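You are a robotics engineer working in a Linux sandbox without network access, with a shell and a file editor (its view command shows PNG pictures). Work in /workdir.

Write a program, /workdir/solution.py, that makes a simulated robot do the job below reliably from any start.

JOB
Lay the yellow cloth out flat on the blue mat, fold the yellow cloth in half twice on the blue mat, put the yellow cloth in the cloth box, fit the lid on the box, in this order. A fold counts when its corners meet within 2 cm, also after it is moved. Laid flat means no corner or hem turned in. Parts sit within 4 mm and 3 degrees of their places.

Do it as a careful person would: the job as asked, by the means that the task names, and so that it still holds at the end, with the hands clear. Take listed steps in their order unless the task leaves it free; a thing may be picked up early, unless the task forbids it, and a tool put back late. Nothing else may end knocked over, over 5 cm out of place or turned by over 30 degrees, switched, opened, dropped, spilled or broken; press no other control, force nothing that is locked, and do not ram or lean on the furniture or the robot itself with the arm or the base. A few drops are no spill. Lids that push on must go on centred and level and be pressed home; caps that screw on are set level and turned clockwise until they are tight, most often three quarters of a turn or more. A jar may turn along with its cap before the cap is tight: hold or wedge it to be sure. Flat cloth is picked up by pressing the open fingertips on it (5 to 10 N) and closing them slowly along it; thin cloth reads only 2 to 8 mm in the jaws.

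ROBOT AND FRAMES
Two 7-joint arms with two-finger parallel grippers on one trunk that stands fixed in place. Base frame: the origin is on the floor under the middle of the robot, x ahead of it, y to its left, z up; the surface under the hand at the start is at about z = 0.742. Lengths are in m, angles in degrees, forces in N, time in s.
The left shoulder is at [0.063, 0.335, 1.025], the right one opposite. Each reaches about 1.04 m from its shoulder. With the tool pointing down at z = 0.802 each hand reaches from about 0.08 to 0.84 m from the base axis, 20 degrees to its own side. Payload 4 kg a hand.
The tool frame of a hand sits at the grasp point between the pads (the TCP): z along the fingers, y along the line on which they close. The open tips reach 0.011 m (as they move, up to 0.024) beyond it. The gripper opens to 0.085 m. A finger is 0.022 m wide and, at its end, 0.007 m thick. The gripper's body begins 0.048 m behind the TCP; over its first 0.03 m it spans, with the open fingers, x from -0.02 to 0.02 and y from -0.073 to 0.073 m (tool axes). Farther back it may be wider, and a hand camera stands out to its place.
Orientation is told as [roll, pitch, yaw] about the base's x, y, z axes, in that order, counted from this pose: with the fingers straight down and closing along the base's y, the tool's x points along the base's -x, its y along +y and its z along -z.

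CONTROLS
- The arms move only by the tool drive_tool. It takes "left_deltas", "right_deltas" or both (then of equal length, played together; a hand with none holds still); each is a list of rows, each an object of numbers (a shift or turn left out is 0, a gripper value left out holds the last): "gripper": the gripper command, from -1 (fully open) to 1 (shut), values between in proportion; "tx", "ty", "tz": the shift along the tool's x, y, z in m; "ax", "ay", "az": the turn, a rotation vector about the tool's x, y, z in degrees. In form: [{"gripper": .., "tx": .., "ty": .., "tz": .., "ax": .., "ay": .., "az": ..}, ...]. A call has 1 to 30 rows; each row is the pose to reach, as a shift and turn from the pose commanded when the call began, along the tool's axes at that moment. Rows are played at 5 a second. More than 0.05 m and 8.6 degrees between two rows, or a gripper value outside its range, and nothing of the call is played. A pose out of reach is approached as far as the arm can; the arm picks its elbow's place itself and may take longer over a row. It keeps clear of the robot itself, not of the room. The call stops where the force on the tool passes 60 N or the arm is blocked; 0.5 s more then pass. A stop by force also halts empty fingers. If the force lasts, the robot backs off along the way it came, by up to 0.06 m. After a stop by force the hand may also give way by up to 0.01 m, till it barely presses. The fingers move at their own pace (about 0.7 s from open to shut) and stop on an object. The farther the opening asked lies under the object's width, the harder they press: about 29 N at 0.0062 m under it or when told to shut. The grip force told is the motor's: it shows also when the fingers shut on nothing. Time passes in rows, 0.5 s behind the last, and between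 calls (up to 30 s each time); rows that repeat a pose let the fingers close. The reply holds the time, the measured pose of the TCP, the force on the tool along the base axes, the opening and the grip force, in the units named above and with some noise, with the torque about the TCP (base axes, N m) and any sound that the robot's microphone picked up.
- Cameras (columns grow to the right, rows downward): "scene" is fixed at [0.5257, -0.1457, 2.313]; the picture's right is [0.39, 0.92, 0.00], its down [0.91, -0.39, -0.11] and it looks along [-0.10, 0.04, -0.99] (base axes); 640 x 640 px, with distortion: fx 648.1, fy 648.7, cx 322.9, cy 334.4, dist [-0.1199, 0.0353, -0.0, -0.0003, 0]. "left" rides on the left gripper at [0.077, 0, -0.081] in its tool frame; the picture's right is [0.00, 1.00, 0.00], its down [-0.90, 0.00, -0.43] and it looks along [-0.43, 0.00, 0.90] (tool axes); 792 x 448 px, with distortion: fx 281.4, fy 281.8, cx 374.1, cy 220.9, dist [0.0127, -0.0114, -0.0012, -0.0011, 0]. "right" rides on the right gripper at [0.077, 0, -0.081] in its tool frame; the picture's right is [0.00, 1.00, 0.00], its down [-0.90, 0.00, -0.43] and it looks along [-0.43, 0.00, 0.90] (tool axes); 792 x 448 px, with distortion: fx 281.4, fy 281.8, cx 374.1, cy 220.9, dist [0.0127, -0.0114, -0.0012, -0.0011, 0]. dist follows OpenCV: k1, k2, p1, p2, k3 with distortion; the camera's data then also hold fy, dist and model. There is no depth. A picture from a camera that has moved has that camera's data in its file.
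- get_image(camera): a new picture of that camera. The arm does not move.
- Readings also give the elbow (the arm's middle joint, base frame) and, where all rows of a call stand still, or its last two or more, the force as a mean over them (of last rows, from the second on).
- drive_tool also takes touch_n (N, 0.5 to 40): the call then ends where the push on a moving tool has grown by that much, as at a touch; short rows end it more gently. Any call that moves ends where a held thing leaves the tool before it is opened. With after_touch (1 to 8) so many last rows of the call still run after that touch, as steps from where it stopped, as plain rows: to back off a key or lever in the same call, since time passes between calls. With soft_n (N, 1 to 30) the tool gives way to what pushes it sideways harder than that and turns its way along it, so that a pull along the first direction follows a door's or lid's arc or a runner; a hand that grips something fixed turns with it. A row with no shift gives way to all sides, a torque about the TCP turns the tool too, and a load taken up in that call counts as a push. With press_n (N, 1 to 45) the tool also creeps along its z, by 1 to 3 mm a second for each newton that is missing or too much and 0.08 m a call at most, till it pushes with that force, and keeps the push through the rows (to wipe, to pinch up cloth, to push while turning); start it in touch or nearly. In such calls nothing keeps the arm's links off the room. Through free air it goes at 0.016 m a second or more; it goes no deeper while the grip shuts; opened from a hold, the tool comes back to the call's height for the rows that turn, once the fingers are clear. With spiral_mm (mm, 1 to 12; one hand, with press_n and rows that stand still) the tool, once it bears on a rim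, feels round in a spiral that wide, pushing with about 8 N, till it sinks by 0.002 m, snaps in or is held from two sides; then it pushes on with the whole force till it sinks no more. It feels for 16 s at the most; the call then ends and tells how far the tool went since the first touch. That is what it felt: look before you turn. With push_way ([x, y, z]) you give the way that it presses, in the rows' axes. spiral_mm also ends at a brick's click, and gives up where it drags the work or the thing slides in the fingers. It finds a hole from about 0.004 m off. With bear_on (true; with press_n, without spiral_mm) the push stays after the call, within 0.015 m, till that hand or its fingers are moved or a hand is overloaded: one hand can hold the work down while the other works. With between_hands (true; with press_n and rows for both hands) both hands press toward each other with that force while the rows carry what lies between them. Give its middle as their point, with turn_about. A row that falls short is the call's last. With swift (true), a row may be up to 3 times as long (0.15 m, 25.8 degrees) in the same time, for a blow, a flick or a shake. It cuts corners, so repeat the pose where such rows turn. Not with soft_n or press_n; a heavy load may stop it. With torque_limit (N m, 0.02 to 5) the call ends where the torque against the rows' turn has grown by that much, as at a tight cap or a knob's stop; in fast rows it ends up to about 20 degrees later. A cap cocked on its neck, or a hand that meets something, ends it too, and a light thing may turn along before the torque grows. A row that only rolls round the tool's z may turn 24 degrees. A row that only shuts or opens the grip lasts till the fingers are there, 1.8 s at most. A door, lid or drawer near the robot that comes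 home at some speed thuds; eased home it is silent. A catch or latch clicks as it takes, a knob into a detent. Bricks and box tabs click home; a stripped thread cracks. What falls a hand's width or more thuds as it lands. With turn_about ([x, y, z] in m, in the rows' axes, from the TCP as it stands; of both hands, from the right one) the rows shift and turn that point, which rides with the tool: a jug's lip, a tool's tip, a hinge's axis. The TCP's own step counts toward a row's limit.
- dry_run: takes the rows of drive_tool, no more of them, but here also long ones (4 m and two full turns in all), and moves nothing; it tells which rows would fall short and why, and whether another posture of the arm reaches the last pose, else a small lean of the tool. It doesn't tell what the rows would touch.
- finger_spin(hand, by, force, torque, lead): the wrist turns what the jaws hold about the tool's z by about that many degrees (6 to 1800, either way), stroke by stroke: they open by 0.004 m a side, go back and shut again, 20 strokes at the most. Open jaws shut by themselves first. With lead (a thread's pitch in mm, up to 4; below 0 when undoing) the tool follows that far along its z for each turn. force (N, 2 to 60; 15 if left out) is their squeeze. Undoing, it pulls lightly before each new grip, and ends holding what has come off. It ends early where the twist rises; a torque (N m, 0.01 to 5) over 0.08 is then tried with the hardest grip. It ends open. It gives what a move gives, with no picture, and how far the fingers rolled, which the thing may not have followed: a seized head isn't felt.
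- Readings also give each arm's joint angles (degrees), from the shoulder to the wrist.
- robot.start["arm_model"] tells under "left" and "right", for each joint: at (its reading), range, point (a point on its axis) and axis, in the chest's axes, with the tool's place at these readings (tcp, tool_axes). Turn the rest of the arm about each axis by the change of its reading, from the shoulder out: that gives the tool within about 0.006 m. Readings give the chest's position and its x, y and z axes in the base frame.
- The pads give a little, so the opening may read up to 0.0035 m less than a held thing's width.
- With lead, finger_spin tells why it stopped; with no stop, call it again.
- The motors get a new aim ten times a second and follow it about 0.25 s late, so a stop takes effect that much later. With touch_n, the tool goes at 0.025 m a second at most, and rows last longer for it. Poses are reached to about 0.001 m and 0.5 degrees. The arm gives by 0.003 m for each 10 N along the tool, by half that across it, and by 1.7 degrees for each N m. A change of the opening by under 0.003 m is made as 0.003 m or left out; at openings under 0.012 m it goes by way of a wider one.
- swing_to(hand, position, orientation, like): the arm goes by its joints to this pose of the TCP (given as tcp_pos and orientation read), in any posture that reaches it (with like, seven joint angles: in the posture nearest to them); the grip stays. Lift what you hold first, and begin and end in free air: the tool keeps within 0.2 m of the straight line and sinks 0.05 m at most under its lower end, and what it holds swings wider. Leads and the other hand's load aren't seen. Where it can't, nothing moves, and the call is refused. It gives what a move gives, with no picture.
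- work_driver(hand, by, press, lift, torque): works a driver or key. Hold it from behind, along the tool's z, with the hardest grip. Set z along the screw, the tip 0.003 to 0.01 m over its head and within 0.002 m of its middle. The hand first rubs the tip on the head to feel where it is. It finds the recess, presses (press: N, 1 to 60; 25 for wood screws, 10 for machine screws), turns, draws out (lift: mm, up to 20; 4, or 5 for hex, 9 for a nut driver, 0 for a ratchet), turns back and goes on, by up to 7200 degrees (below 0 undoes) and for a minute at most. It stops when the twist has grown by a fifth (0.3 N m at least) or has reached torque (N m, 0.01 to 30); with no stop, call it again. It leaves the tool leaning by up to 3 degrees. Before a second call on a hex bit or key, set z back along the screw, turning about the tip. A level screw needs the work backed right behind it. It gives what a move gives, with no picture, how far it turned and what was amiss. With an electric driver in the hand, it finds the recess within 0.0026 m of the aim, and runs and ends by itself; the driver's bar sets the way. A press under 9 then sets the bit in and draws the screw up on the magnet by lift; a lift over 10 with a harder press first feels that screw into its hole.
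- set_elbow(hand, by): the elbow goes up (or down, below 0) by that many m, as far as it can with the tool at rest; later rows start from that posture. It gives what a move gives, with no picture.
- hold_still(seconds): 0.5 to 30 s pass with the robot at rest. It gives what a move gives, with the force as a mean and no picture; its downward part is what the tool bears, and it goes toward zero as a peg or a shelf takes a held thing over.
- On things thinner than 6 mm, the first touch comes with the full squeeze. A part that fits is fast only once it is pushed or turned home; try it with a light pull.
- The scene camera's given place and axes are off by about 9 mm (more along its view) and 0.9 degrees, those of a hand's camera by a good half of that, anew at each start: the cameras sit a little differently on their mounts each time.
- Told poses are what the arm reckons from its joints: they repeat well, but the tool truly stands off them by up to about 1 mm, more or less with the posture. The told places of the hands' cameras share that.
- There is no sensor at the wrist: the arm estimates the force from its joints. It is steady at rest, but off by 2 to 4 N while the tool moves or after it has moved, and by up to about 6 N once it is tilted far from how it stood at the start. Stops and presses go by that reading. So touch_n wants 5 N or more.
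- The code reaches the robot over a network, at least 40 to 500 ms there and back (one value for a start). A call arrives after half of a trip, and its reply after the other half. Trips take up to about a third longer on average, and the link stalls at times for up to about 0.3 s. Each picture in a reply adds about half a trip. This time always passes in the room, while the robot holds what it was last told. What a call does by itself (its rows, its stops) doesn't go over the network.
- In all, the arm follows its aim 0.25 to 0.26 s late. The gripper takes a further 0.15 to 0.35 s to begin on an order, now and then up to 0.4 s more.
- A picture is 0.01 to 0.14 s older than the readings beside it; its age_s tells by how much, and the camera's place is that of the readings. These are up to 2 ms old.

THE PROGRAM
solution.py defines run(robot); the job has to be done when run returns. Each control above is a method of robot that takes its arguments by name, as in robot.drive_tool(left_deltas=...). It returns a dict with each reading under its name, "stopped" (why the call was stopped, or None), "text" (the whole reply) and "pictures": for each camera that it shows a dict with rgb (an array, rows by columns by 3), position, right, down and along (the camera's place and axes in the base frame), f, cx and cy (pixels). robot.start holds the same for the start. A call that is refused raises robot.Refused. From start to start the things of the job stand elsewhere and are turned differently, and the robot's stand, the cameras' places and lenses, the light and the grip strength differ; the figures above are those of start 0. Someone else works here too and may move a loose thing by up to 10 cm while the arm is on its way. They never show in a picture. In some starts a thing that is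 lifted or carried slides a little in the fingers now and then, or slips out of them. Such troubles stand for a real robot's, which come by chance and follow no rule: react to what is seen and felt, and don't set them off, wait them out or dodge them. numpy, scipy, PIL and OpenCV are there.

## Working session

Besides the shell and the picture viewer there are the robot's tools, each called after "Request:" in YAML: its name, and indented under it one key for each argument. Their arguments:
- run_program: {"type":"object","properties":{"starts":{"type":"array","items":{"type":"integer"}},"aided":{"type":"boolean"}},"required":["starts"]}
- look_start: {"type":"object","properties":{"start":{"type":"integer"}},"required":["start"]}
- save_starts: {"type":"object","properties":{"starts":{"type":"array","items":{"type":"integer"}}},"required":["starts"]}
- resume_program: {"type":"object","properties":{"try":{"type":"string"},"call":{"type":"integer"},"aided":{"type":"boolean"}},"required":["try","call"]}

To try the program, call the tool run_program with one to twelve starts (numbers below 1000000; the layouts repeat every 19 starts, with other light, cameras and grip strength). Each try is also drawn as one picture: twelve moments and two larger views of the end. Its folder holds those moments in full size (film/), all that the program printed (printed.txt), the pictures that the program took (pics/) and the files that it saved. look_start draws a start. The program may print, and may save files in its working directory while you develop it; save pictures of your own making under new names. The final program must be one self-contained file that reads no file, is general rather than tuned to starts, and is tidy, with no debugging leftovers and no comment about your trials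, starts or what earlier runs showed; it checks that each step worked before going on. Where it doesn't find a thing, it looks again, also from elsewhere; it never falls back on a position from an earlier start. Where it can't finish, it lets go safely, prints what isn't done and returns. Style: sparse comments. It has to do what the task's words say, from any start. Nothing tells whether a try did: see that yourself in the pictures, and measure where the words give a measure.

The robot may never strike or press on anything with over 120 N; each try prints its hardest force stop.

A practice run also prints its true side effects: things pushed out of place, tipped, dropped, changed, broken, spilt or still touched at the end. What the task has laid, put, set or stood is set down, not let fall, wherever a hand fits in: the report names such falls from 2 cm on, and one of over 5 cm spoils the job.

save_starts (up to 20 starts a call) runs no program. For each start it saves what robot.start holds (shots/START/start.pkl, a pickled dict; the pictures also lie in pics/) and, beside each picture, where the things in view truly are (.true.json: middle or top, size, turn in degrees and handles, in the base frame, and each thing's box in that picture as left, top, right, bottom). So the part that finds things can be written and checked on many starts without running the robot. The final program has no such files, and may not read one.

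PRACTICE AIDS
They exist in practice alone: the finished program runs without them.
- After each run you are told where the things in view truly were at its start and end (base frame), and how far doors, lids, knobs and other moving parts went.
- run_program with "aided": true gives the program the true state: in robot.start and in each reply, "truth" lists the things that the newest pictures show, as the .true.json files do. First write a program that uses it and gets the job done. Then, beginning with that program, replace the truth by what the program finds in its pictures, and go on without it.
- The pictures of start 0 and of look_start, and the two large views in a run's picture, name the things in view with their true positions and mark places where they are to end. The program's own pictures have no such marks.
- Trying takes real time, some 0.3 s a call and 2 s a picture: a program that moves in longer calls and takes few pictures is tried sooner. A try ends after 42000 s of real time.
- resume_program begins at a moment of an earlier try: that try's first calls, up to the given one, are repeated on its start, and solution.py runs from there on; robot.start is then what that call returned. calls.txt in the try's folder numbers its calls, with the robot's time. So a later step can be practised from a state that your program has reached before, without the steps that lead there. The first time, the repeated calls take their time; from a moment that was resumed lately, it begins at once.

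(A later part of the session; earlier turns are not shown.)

View /tmp/a.png

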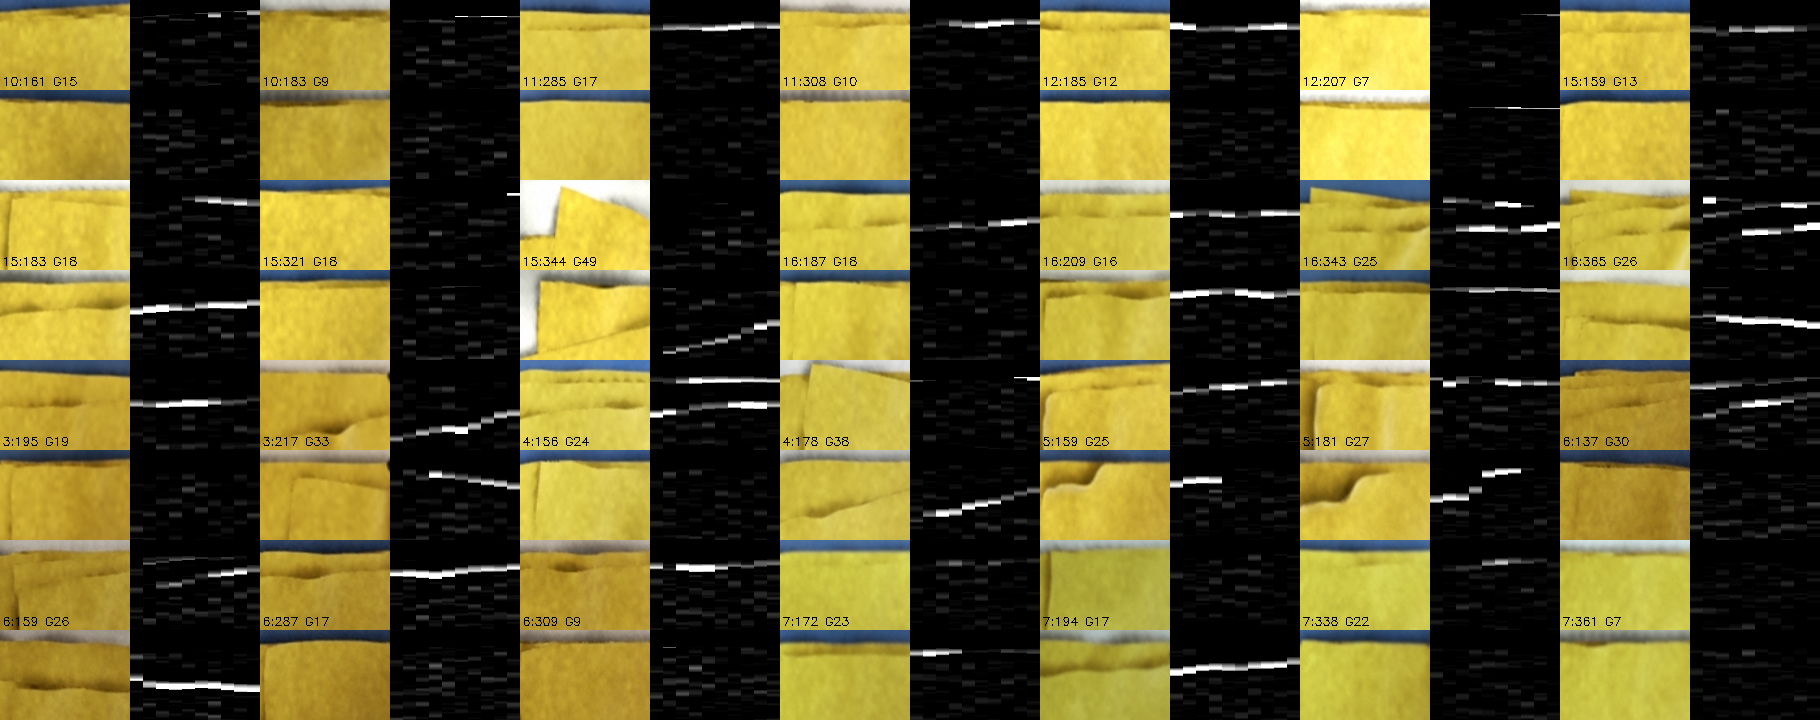

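```bash
cd /workdir && ls && wc -l src/*.py && cat src/a_base.py
```

```text
build.py
dev
loc
log.txt
pics
runs
shots
solution.py
src
start0
  541 src/a_base.py
  111 src/b_shape.py
  117 src/c_job.py
  189 src/d_cloth.py
   88 src/dbg.py
  175 src/e_spread.py
  140 src/f_fold.py
  157 src/g_lid.py
   49 src/z_run.py
 1567 total
"""Lay the cloth flat, fold it twice, put it in its box and fit the lid.

Places are in the mat's frame: origin at its middle, x away from the robot, y to the left,
z the height over the mat. A hand's place is that of its closed fingertips.
"""
import re
from collections import namedtuple
from contextlib import suppress
from itertools import permutations, product

import cv2
import numpy as np
from scipy.optimize import least_squares
from scipy.spatial.transform import Rotation

HANDS = ("left", "right")
SIDE = {"left": 1, "right": -1}
OTHER = {"left": "right", "right": "left"}

TABLE_Z = 0.742
MAT = (0.487, 1.02)
TABLE_EDGE = -MAT[0] / 2
CLOTH = 0.355
BOX, BOX_HEIGHT = 0.25, 0.045
LID, LID_HEIGHT, LID_PLUG = 0.254, 0.010, 0.006
SIGN_X, SIGN_TOP = 0.195, 0.38

TIP, FINGER = 0.025, 0.022
WRIST = 0.335
UPPER_ARM, FOREARM = 0.421, 0.314
OPEN = 0.085
DOWN = np.diag([-1.0, 1.0, -1.0])

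# Balls that cover wrist, knuckles and camera: x, y, z in the tool's frame, and radius.
HULL = np.array([(0, 0, z, 0.046) for z in (-0.1, -0.15, -0.2, -0.25, -0.3)] + [(0, y, -0.06, 0.024) for y in (-0.05, 0, 0.05)]
                + [(0.082, y, -0.095, 0.023) for y in (-0.022, 0, 0.022)])


class Trouble(Exception):
    """A step did not work; it may be tried again."""


class Slipped(Trouble):
    """Something has left the fingers."""


def heading(degrees):
    return np.array([np.cos(np.radians(degrees)), np.sin(np.radians(degrees))])


def bearing(v):
    return np.degrees(np.arctan2(v[1], v[0]))


def norm(v):
    return np.linalg.norm(v, axis=-1)


def unit(v):
    return v / np.maximum(norm(v), 1e-9)[..., None]


def across(v):
    return np.stack([-v[..., 1], v[..., 0]], -1)


def wrap(angle, period):
    return (angle + period / 2) % period - period / 2


def turn_z(degrees):
    return Rotation.from_euler("z", degrees, degrees=True).as_matrix()


def at_height(xy, z):
    xy = np.asarray(xy, float)
    return np.concatenate([xy, np.broadcast_to(np.asarray(z, float)[..., None], xy.shape[:-1] + (1,))], -1)


class Frame:
    """The mat's frame within the base frame; it lies far ahead until the mat is found."""

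    def __init__(self):
        self.origin, self.axes = np.array([1.0, 0.0, TABLE_Z]), np.eye(3)

    def shift(self, centre, yaw):
        self.origin, self.axes = self.to_base(at_height(centre, 0)), self.axes @ turn_z(yaw)

    def to_base(self, points):
        return self.origin + np.asarray(points) @ self.axes.T

    def from_base(self, points):
        return (np.asarray(points) - self.origin) @ self.axes


# ---------------------------------------------------------------- moving

def spot(xy=None, z=None, yaw=None, grip=None, tilt=None):
    """A waypoint; what is left out stays. tilt: degrees that the wrist leans toward x and y."""
    nan = np.nan
    return np.array([*((nan, nan) if xy is None else xy[:2]), nan if z is None else z, nan if yaw is None else yaw,
                     *((nan, nan) if tilt is None else tilt), nan if grip is None else grip], float)


def finger_shortfall(width):
    """How much less far the tips reach at this opening than when shut."""
    return np.interp(width, [0, 0.02, 0.03, 0.04, 0.06, OPEN], [0, 0.0002, 0.0007, 0.0016, 0.005, 0.013])


class Arms:
    def __init__(self, robot, frame):
        self.robot, self.frame, self.reply = robot, frame, robot.start
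        chest = np.array(robot.start["chest position"])
        self.shoulder = {h: chest + robot.start["arm_model"][h]["point"][1] for h in HANDS}
        self.aim, self.at = {}, {}
        self.adopt()

    def measured(self, hand):
        turn = Rotation.from_euler("xyz", self.reply[hand + "_orientation"], degrees=True).as_matrix()
        return np.array(self.reply[hand + "_tcp_pos"], float), turn @ DOWN

    def tip(self, hand):
        position, axes = self.measured(hand)
        return self.frame.from_base(position + TIP * axes[:, 2])

    def width(self, hand):
        return self.reply[hand + "_grip_width"]

    def squeeze(self, hand):
        return self.reply[hand + "_grasp_force"]

    def force(self, hand):
        return np.array(self.reply[hand + "_force"]) @ self.frame.axes

    def adopt(self, hands=HANDS):
        """Take the measured poses as the commanded ones."""
        for h in hands:
            self.aim[h] = self.measured(h)
            turn = self.frame.axes.T @ self.aim[h][1] @ DOWN
            lean = np.degrees(np.arccos(np.clip(turn[2, 2], -1, 1))) * unit(turn[:2, 2])
            yaw = bearing((self.leaning(lean).T @ turn)[:, 0])
            near, grip = (self.at[h][3], self.at[h][6]) if h in self.at else (0.0, self.width(h))
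            self.at[h] = spot(self.tip(h), self.tip(h)[2], near + wrap(yaw - near, 360), grip, lean)

    @staticmethod
    def leaning(tilt):
        return Rotation.from_rotvec([-tilt[1], tilt[0], 0], degrees=True).as_matrix()

    def reaches(self, hand, tip, axes):
        """Whether the arm takes this pose, clear of the sign behind the mat."""
        foot, up = self.frame.from_base(tip), -axes[:, 2] @ self.frame.axes
        if foot[2] < SIGN_TOP and foot[0] + up[0] * max(0.08, 0.3 - foot[2]) > SIGN_X - 0.063:
            return False
        arm = tip - WRIST * axes[:, 2] - self.shoulder[hand]
        length = norm(arm)
        if length > 0.72:
            return False
        at_wrist = np.arccos(np.clip((length ** 2 + FOREARM ** 2 - UPPER_ARM ** 2) / (2 * length * FOREARM), -1, 1))
        return np.degrees(np.arccos(arm @ axes[:, 2] / length) - at_wrist) < 102

    def has_room(self, hand, tip, axes):
        """Whether the wrist is far enough from the shoulder for the elbow."""
        arm = tip - WRIST * axes[:, 2] - self.shoulder[hand]
        return norm(arm) > 0.265 and norm(arm - [0, 0, UPPER_ARM]) > 0.36

    def takes(self, hand, xy, yaw, tilt):
        """Whether the hand can stand on the mat like this."""
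        pose = self.frame.to_base(at_height(xy, 0.01)), self.frame.axes @ self.leaning(tilt) @ turn_z(yaw) @ DOWN
        return self.reaches(hand, *pose) and self.has_room(hand, *pose)

    def solve(self, hand, s):
        """The TCP's pose for a waypoint, with as much more lean as the arm needs."""
        tip = self.frame.to_base(s[:3])

        def axes(lean):
            return self.frame.axes @ self.leaning(s[4:6] + lean) @ turn_z(s[3]) @ DOWN

        if self.has_room(hand, tip, axes(0)):
            fits, way = self.reaches, unit(self.frame.from_base(self.shoulder[hand])[:2] - s[:2])
        else:
            fits, way = self.has_room, heading(0)
        low, high = 0.0, 0.0 if fits(hand, tip, axes(0)) else 70.0
        while high - low > 0.1:
            middle = (low + high) / 2
            low, high = (low, middle) if fits(hand, tip, axes(middle * way)) else (middle, high)
        return tip - TIP * axes(high * way)[:, 2], axes(high * way)

    def level_tilt(self, hand, xy, yaw, most=16):
        """The least lean that reaches xy and keeps both fingertips on the mat, or None."""
        tilts = (lean * heading(yaw) for lean in sorted(range(-most, most + 1, 2), key=abs))
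        return next((tilt for tilt in tilts if self.takes(hand, xy, yaw, 0.95 * tilt)), None)

    def hand_gap(self, spots):
        left, right = (position + HULL[:, :3] @ axes.T for position, axes in (self.solve(h, spots[h]) for h in HANDS))
        return (norm(left[:, None] - right) - HULL[:, 3, None] - HULL[:, 3]).min()

    def clearance(self, spots):
        """Roughly, the room left between the two hands and forearms."""
        wrists = {h: position - (WRIST - TIP) * axes[:, 2] for h in HANDS for position, axes in [self.solve(h, spots[h])]}
        passing = min(norm((np.linspace(wrists[h], self.shoulder[h], 30)[:18] - wrists[OTHER[h]])[:, :2]).min() for h in HANDS)
        return min(self.hand_gap(spots) - 0.008, passing - 0.095)

    def keep_apart(self, row, room):
        """The row, its hands leaning away from each other as far as this much room takes."""
        both = {**self.at, **row}
        way = unit(both["left"][:2] - both["right"][:2])
        for lean in range(0, 32, 2):
            leaning = {h: s + spot((0, 0), 0, 0, 0, SIDE[h] * lean * way) for h, s in row.items()}
            if self.hand_gap({**both, **leaning}) > room:
                if lean: dbg("LEAN", lean)  #DBG
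                return leaning
        raise Trouble("the hands would meet")

    def rows_through(self, waypoints, step):
        rows = [self.at]
        for waypoint in waypoints:
            last = rows[-1]
            end = {h: np.where(np.isnan(s), last[h], s) for h, s in waypoint.items()}
            count = max(self.row_count(h, last[h], end[h], step) for h in end)
            rows += [{h: (1 - u) * last[h] + u * end[h] for h in end} for u in np.linspace(0, 1, count + 1)[1:]]
        return rows[1:]

    def move(self, paths, step=0.045, **options):
        """Lead hands through their waypoints together. Returns whether a touch ended the move."""
        paths = {h: [p] if isinstance(p, np.ndarray) else list(p) for h, p in paths.items()}
        waypoints = [{h: p[min(k, len(p) - 1)] for h, p in paths.items()} for k in range(max(map(len, paths.values())))]
        room = min(0.006, self.hand_gap(self.at) - 0.001)
        rows = self.rows_through([self.keep_apart(row, room) for row in self.rows_through(waypoints, step)], step)
        while rows:
            stopped, played = self.play({h: [row[h] for row in rows[:30]] for h in paths}, options), 30
            if stopped and "touch_n" in options and "as was asked" in stopped:
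                return True
            if stopped and "left the tool" in stopped and any(h + " hand" in stopped and self.at[h][6] > 0.04 for h in paths):
                played = int(re.search(r"row (\d+)", stopped)[1]) - 1
            elif stopped:
                raise (Slipped if "left the tool" in stopped else Trouble)(stopped)
            rows = rows[played:]
        return False

    def row_count(self, hand, a, b, step):
        count = max(1, int(np.ceil(max(norm(b[:3] - a[:3]) / step, norm(b[3:6] - a[3:6]) / 7.5) - 1e-6)))
        while count < 200:
            poses = [self.solve(hand, s) for s in np.linspace(a, b, count + 1)]
            if all(norm(q[0] - p[0]) < 0.047 and np.trace(p[1].T @ q[1]) > 1 + 2 * np.cos(np.radians(7.8))
                   for p, q in zip(poses, poses[1:])):
                break
            count += 1 + count // 8
        return count

    @staticmethod
    def next_pose(last, wanted):
        """The wanted pose, turned no farther from the last than a row allows."""
        turn = Rotation.from_matrix(last[1].T @ wanted[1]).as_rotvec(degrees=True)
        axes = last[1] @ Rotation.from_rotvec(unit(turn) * min(norm(turn), 8.3), degrees=True).as_matrix()
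        return wanted[0] + TIP * (wanted[1] - axes)[:, 2], axes

    def play(self, track, options):
        """Drive the rows of one call. Returns why it stopped, or None."""
        rows, ends = {}, {}
        for h, spots in track.items():
            position, axes = self.aim[h]
            rows[h + "_deltas"] = []
            ends[h] = self.aim[h]
            for s in spots:
                ends[h] = self.next_pose(ends[h], self.solve(h, s))
                delta = [*(axes.T @ (ends[h][0] - position)),
                         *Rotation.from_matrix(axes.T @ ends[h][1]).as_rotvec(degrees=True),
                         np.clip(1 - 2 * s[6] / OPEN, -1, 1)]
                rows[h + "_deltas"].append(dict(zip(("tx", "ty", "tz", "ax", "ay", "az", "gripper"), map(float, delta))))
        try:
            self.reply = self.robot.drive_tool(**rows, **options)
        except self.robot.Refused as refusal:
            return str(refusal)
        stopped = self.reply["stopped"]
        for h, spots in track.items():
            self.aim[h], self.at[h] = ends[h], spots[-1].copy()
        dbg_move(self, track, options)  #DBG
        short = [h for h in track if norm(self.measured(h)[0] - ends[h][0]) > 0.015]
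        if stopped or short:
            self.adopt(track)
            return stopped or f"the {short[0]} hand fell short"
        for h in track:
            if self.at[h][2] > 0.04 and norm(self.force(h)) < 5 and norm(self.measured(h)[0] - ends[h][0]) > 0.0015:
                self.aim[h] = (self.measured(h)[0], ends[h][1])
        return None

    def wait(self, seconds):
        self.reply = self.robot.hold_still(seconds=seconds)

    def feel_round(self, hand):
        """Press lightly and feel in a spiral for the place where the held thing sinks in."""
        self.reply = self.robot.drive_tool(**{hand + "_deltas": [{"tz": 0.0}] * 3}, press_n=9, spiral_mm=5)
        self.adopt([hand])
        dbg("spiral", self.reply["text"][:300])  #DBG

    def swing_home(self, hand):
        """Bring the arm into a posture with its elbow out and room to turn the wrist."""
        side = SIDE[hand]
        position = self.shoulder[hand] + [0.32, -0.02 * side, 0.04]
        self.reply = self.robot.swing_to(hand=hand, position=[float(v) for v in position],
                                         orientation=[0, 0, 30 * side], like=[-38, 14, -50, 98, 11, 73, 130])
        self.at[hand][3] = 30 * side
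        self.adopt([hand])

    def awkward(self, hand):
        _, lift, twist, *_ = self.reply[hand + "_joint angles"]
        return lift < 5 or not -85 < twist < -20


# ---------------------------------------------------------------- seeing

def yellowness(rgb):
    return (np.minimum(rgb[..., 0], rgb[..., 1]) - rgb[..., 2]) / (rgb.sum(-1) + 45)


def blueness(rgb):
    return np.minimum(rgb[..., 2] - rgb[..., 0], 2.5 * (rgb[..., 2] - rgb[..., 1])) / (rgb.sum(-1) + 45)


def greenness(rgb):
    return (rgb[..., 1] - np.maximum(rgb[..., 0], rgb[..., 2])) / (rgb.sum(-1) + 45)


def paleness(rgb):
    return rgb.min(-1) / (rgb.max(-1) + 40)


class View:
    """A picture with its camera. mount: the camera's error (shift, turn), in its own axes."""

    def __init__(self, picture, frame, mount, hand=None):
        self.rgb = np.asarray(picture["rgb"], np.float32)
        self.frame, self.mount, self.hand = frame, mount, hand
        self.told = np.array(picture["position"]), np.array([picture[k] for k in ("right", "down", "along")])
        self.focal = np.array([picture["f"], picture.get("fy", picture["f"])])
        self.centre = np.array([picture["cx"], picture["cy"]])
        self.dist = np.array(picture.get("dist", np.zeros(5)), float)
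        self.clear = np.ones(self.rgb.shape[:2], np.float32)
        if hand:
            self.mask_fingers()

    def mask_fingers(self):
        rgb = cv2.blur(self.rgb, (3, 3))
        dark = (rgb.max(-1) < 125) & (blueness(rgb) < 0.1) & (yellowness(rgb) < 0.12) & (greenness(rgb) < 0.1)
        dark[:int(self.centre[1] + 0.1 * self.focal[1])] = False
        self.clear[cv2.dilate(cv2.morphologyEx(dark.astype(np.uint8), cv2.MORPH_OPEN, np.ones((7, 7))), np.ones((7, 7))) > 0] = 0

    def pose(self):
        position, axes = self.told
        return (self.frame.from_base(position + self.mount[:3] @ axes),
                Rotation.from_rotvec(self.mount[3:]).as_matrix() @ axes @ self.frame.axes)

    def project(self, points):
        position, axes = self.pose()
        c = (np.asarray(points) - position) @ axes.T
        depth = np.maximum(c[..., 2], 1e-3)
        x, y = c[..., 0] / depth, c[..., 1] / depth
        k1, k2, p1, p2, k3 = self.dist
        r2 = x * x + y * y
        gain = 1 + r2 * (k1 + r2 * (k2 + r2 * k3))
        pixels = np.stack([x * gain + 2 * p1 * x * y + p2 * (r2 + 2 * x * x),
                           y * gain + p1 * (r2 + 2 * y * y) + 2 * p2 * x * y], -1) * self.focal + self.centre
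        return np.where((r2 < 2.8)[..., None], pixels, -99.0)

    def sample(self, points):
        """Colours at a 2D array of places, and whether each is in plain sight."""
        pixels = self.project(points).astype(np.float32)
        return (cv2.remap(self.rgb, pixels, None, cv2.INTER_LINEAR, borderMode=cv2.BORDER_REPLICATE),
                cv2.remap(self.clear, pixels, None, cv2.INTER_LINEAR) > 0.99)

    def sight(self, points):
        """Lines of sight to places, in the camera's axes."""
        position, axes = self.pose()
        return (points - position) @ axes.T

    def land(self, sights, z):
        position, axes = self.pose()
        rays = sights @ axes
        return position[:2] + rays[..., :2] * ((z - position[2]) / rays[..., 2])[..., None]


class Grid:
    """Square cells on a level plane; rows run along x, columns along y."""

    def __init__(self, low, high, cell):
        self.low, self.cell = np.array(low, float), cell
        self.xy = np.stack(np.meshgrid(*[np.arange(a, b, cell) for a, b in zip(low, high)], indexing="ij"), -1)

    def place(self, row_column):
        return self.low + np.asarray(row_column) * self.cell

    def share(self, views, test, z=0.0):
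        """For each cell, the share of the views that see it in which it passes the test; NaN if unseen."""
        hits, seen = 0.0, 0.0
        for view in views:
            rgb, clear = view.sample(at_height(self.xy, z))
            hits, seen = hits + (test(rgb) & clear), seen + clear
        return np.where(seen > 0, hits / np.maximum(seen, 1), np.nan)


class Slab:
    """A level rectangle with upright sides from foot to top."""

    def __init__(self, centre, yaw, size, foot, top):
        self.centre, self.yaw, self.size = np.array(centre, float), float(yaw), np.ones(2) * size
        self.foot, self.top = foot, top

    def sides(self):
        for k in range(4):
            yield heading(self.yaw + 90 * k), self.size[k % 2] / 2, self.size[1 - k % 2] / 2

    def corners(self):
        return np.array([self.centre + out * reach + across(out) * half for out, reach, half in self.sides()])

    def distance(self, xy):
        """How far places lie outside the rim; below zero inside."""
        return np.max([(xy - self.centre) @ out - reach for out, reach, _ in self.sides()], 0)


def best_rectangle(grid, share, size, yaws, allowed=True):
    """Centre, yaw and score of the rectangle that best covers the share and ends where it ends."""
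    signed = np.nan_to_num(2 * share - 1).astype(np.float32)
    radius = int((np.hypot(*size) / 2 + 0.04) / grid.cell)
    offsets = np.stack(np.mgrid[-radius:radius + 1, -radius:radius + 1], -1) * grid.cell
    best = (None, 0.0, -1.0)
    for yaw in yaws:
        beyond = np.maximum(abs(offsets @ heading(yaw)) - size[0] / 2, abs(offsets @ heading(yaw + 90)) - size[1] / 2)
        inside, ring = (beyond < 0) & (beyond > -0.03), (beyond > 0) & (beyond < 0.03)
        kernel = (inside / inside.sum() - ring / ring.sum()) / 4 + (beyond < 0) / (beyond < 0).sum() / 2
        score = np.where(allowed, cv2.filter2D(signed, -1, kernel.astype(np.float32), borderType=cv2.BORDER_CONSTANT), -1)
        peak = np.unravel_index(np.argmax(score), score.shape)
        if score[peak] > best[2]:
            best = (grid.place(peak), yaw, float(score[peak]))
    return best


def outline_marks(views, slab, tone, step, span):
    """Where each view shows the slab's outline: (view, side, height, lines of sight)."""
    marks = []
    offsets = np.linspace(-span - 0.004, span + 0.004, int((span + 0.004) / 0.00025) + 1)
    for view in views:
        eye = view.pose()[0]
        for k, (out, reach, half) in enumerate(slab.sides()):
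            z = slab.foot if (eye[:2] - slab.centre) @ out > reach else slab.top
            line = slab.centre + out * reach + np.linspace(0.02 - half, half - 0.02, 24)[:, None] * across(out)
            rgb, clear = view.sample(at_height(line[:, None] + offsets[:, None] * out, z))
            level = tone(rgb)
            drop = level[:, :-16] - level[:, 16:]
            found = []
            for i, j in enumerate(drop.argmax(1)):
                if drop[i, j] > step and clear[i, j:j + 17].all():
                    slope = np.maximum(-np.diff(level[i, j:j + 17]), 0) ** 2
                    found.append(line[i] + out * (slope @ (offsets[j:j + 16] + 0.00025) / slope.sum()))
            if len(found) >= 4:
                marks.append((view, k, z, view.sight(at_height(found, z))))
    return marks


def outline_gaps(marks, slab):
    sides = list(slab.sides())
    return np.concatenate([(view.land(sights, z) - slab.centre) @ sides[k][0] - sides[k][1] for view, k, z, sights in marks])


def fit_slabs(jobs, mounts=()):
    """Fit slabs to their outlines, and with them the given camera mounts.

    jobs: (slab, views, tone, step). Returns for each the share of its marks that lie on the outline."""
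    slabs = [job[0] for job in jobs]
    sizes = [s.size.copy() for s in slabs]
    quality = [0.0] * len(jobs)
    for span in (0.02, 0.008, 0.004):
        marks = [outline_marks(views, slab, tone, step, span) for slab, views, tone, step in jobs]
        if any(len({m[1] for m in found}) < 3 for found in marks):
            return [0.0] * len(jobs)

        def residuals(v):
            priors = []
            for i, slab in enumerate(slabs):
                slab.centre, slab.yaw, slab.size = v[4 * i:4 * i + 2] / 1000, v[4 * i + 2], sizes[i] + v[4 * i + 3] / 1000
                priors.append(v[4 * i + 3])
            for i, mount in enumerate(mounts):
                mount[:] = v[4 * len(slabs) + 6 * i:][:6] / 1000
                priors += list(mount / ([0.005] * 3 + [0.01] * 3))
            return np.concatenate([outline_gaps(m, s) / 0.001 for m, s in zip(marks, slabs)] + [priors])

        start = np.concatenate([[*s.centre * 1000, s.yaw, 0] for s in slabs] + [m * 1000 for m in mounts])
        residuals(least_squares(residuals, start, loss="soft_l1" if span > 0.01 else "cauchy", max_nfev=40).x)
        quality = [float(np.mean(abs(outline_gaps(m, s)) < 0.002)) * min(1.0, sum(len(x[3]) for x in m) / 50)
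                   for m, s in zip(marks, slabs)]
    return quality


def whiteness(rgb):
    return rgb.min(-1) / 255


def is_pale(rgb):
    return paleness(rgb) > 0.55


def is_green(rgb):
    return greenness(rgb) > 0.1


def disc(radius, hole=0):
    """A kernel that averages over a disc or a ring; its radii are in cells."""
    distance = norm(np.stack(np.mgrid[-radius:radius + 1, -radius:radius + 1], -1))
    kernel = np.float32((distance < radius) & (distance >= hole))
    return kernel / kernel.sum()


def locate_mat(views):
    grid = Grid((-1.0, -0.9), (0.15, 0.9), 0.008)
    centre, yaw, score = best_rectangle(grid, grid.share(views, lambda c: blueness(c) > 0.1), MAT, range(-20, 21))
    return Slab(centre, yaw, MAT, 0, 0) if score > 0.1 else None


def locate_lid(views):
    grid = Grid((-0.36, -0.66), (0.36, 0.7), 0.005)
    green = np.nan_to_num(grid.share(views, is_green, 0.025)) > 0.45
    centre, yaw, score = best_rectangle(grid, grid.share(views, is_pale, LID_HEIGHT), (LID, LID), range(-45, 45, 3),
                                        cv2.dilate(green.astype(np.uint8), np.ones((7, 7))) > 0)
    return Slab(centre, yaw, LID, LID_HEIGHT, LID_HEIGHT) if score > 0.5 else None


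def locate_knob(view):
    grid = Grid((-0.3, -0.56), (0.2, 0.56), 0.003)
    green, pale = (np.nan_to_num(grid.share([view], test, 0.03)).astype(np.float32) for test in (is_green, is_pale))
    score = cv2.filter2D(green, -1, disc(8)) * (cv2.filter2D(pale, -1, disc(25, 16)) > 0.8)
    return grid.place(np.unravel_index(np.argmax(score), score.shape)) if score.max() > 0.25 else None


def locate_box(views, lid):
    grid = Grid((-0.36, -0.66), (0.36, 0.66), 0.005)
    allowed = (abs(grid.xy[..., 0]) < 0.2) & (abs(grid.xy[..., 1]) < 0.5) & (norm(grid.xy - lid.centre) > 0.18)
    share = grid.share(views, lambda c: is_pale(c) | (yellowness(c) > 0.12), BOX_HEIGHT * 0.7)
    pale = np.nan_to_num(grid.share(views, is_pale, BOX_HEIGHT * 0.7))
    allowed &= cv2.blur(pale, (48, 48)) > 0.3
    centre, yaw, score = best_rectangle(grid, share, (BOX, BOX), range(-45, 45, 3), allowed)
    return Slab(centre, yaw, BOX, 0.002, BOX_HEIGHT) if score > 0.45 else None
```

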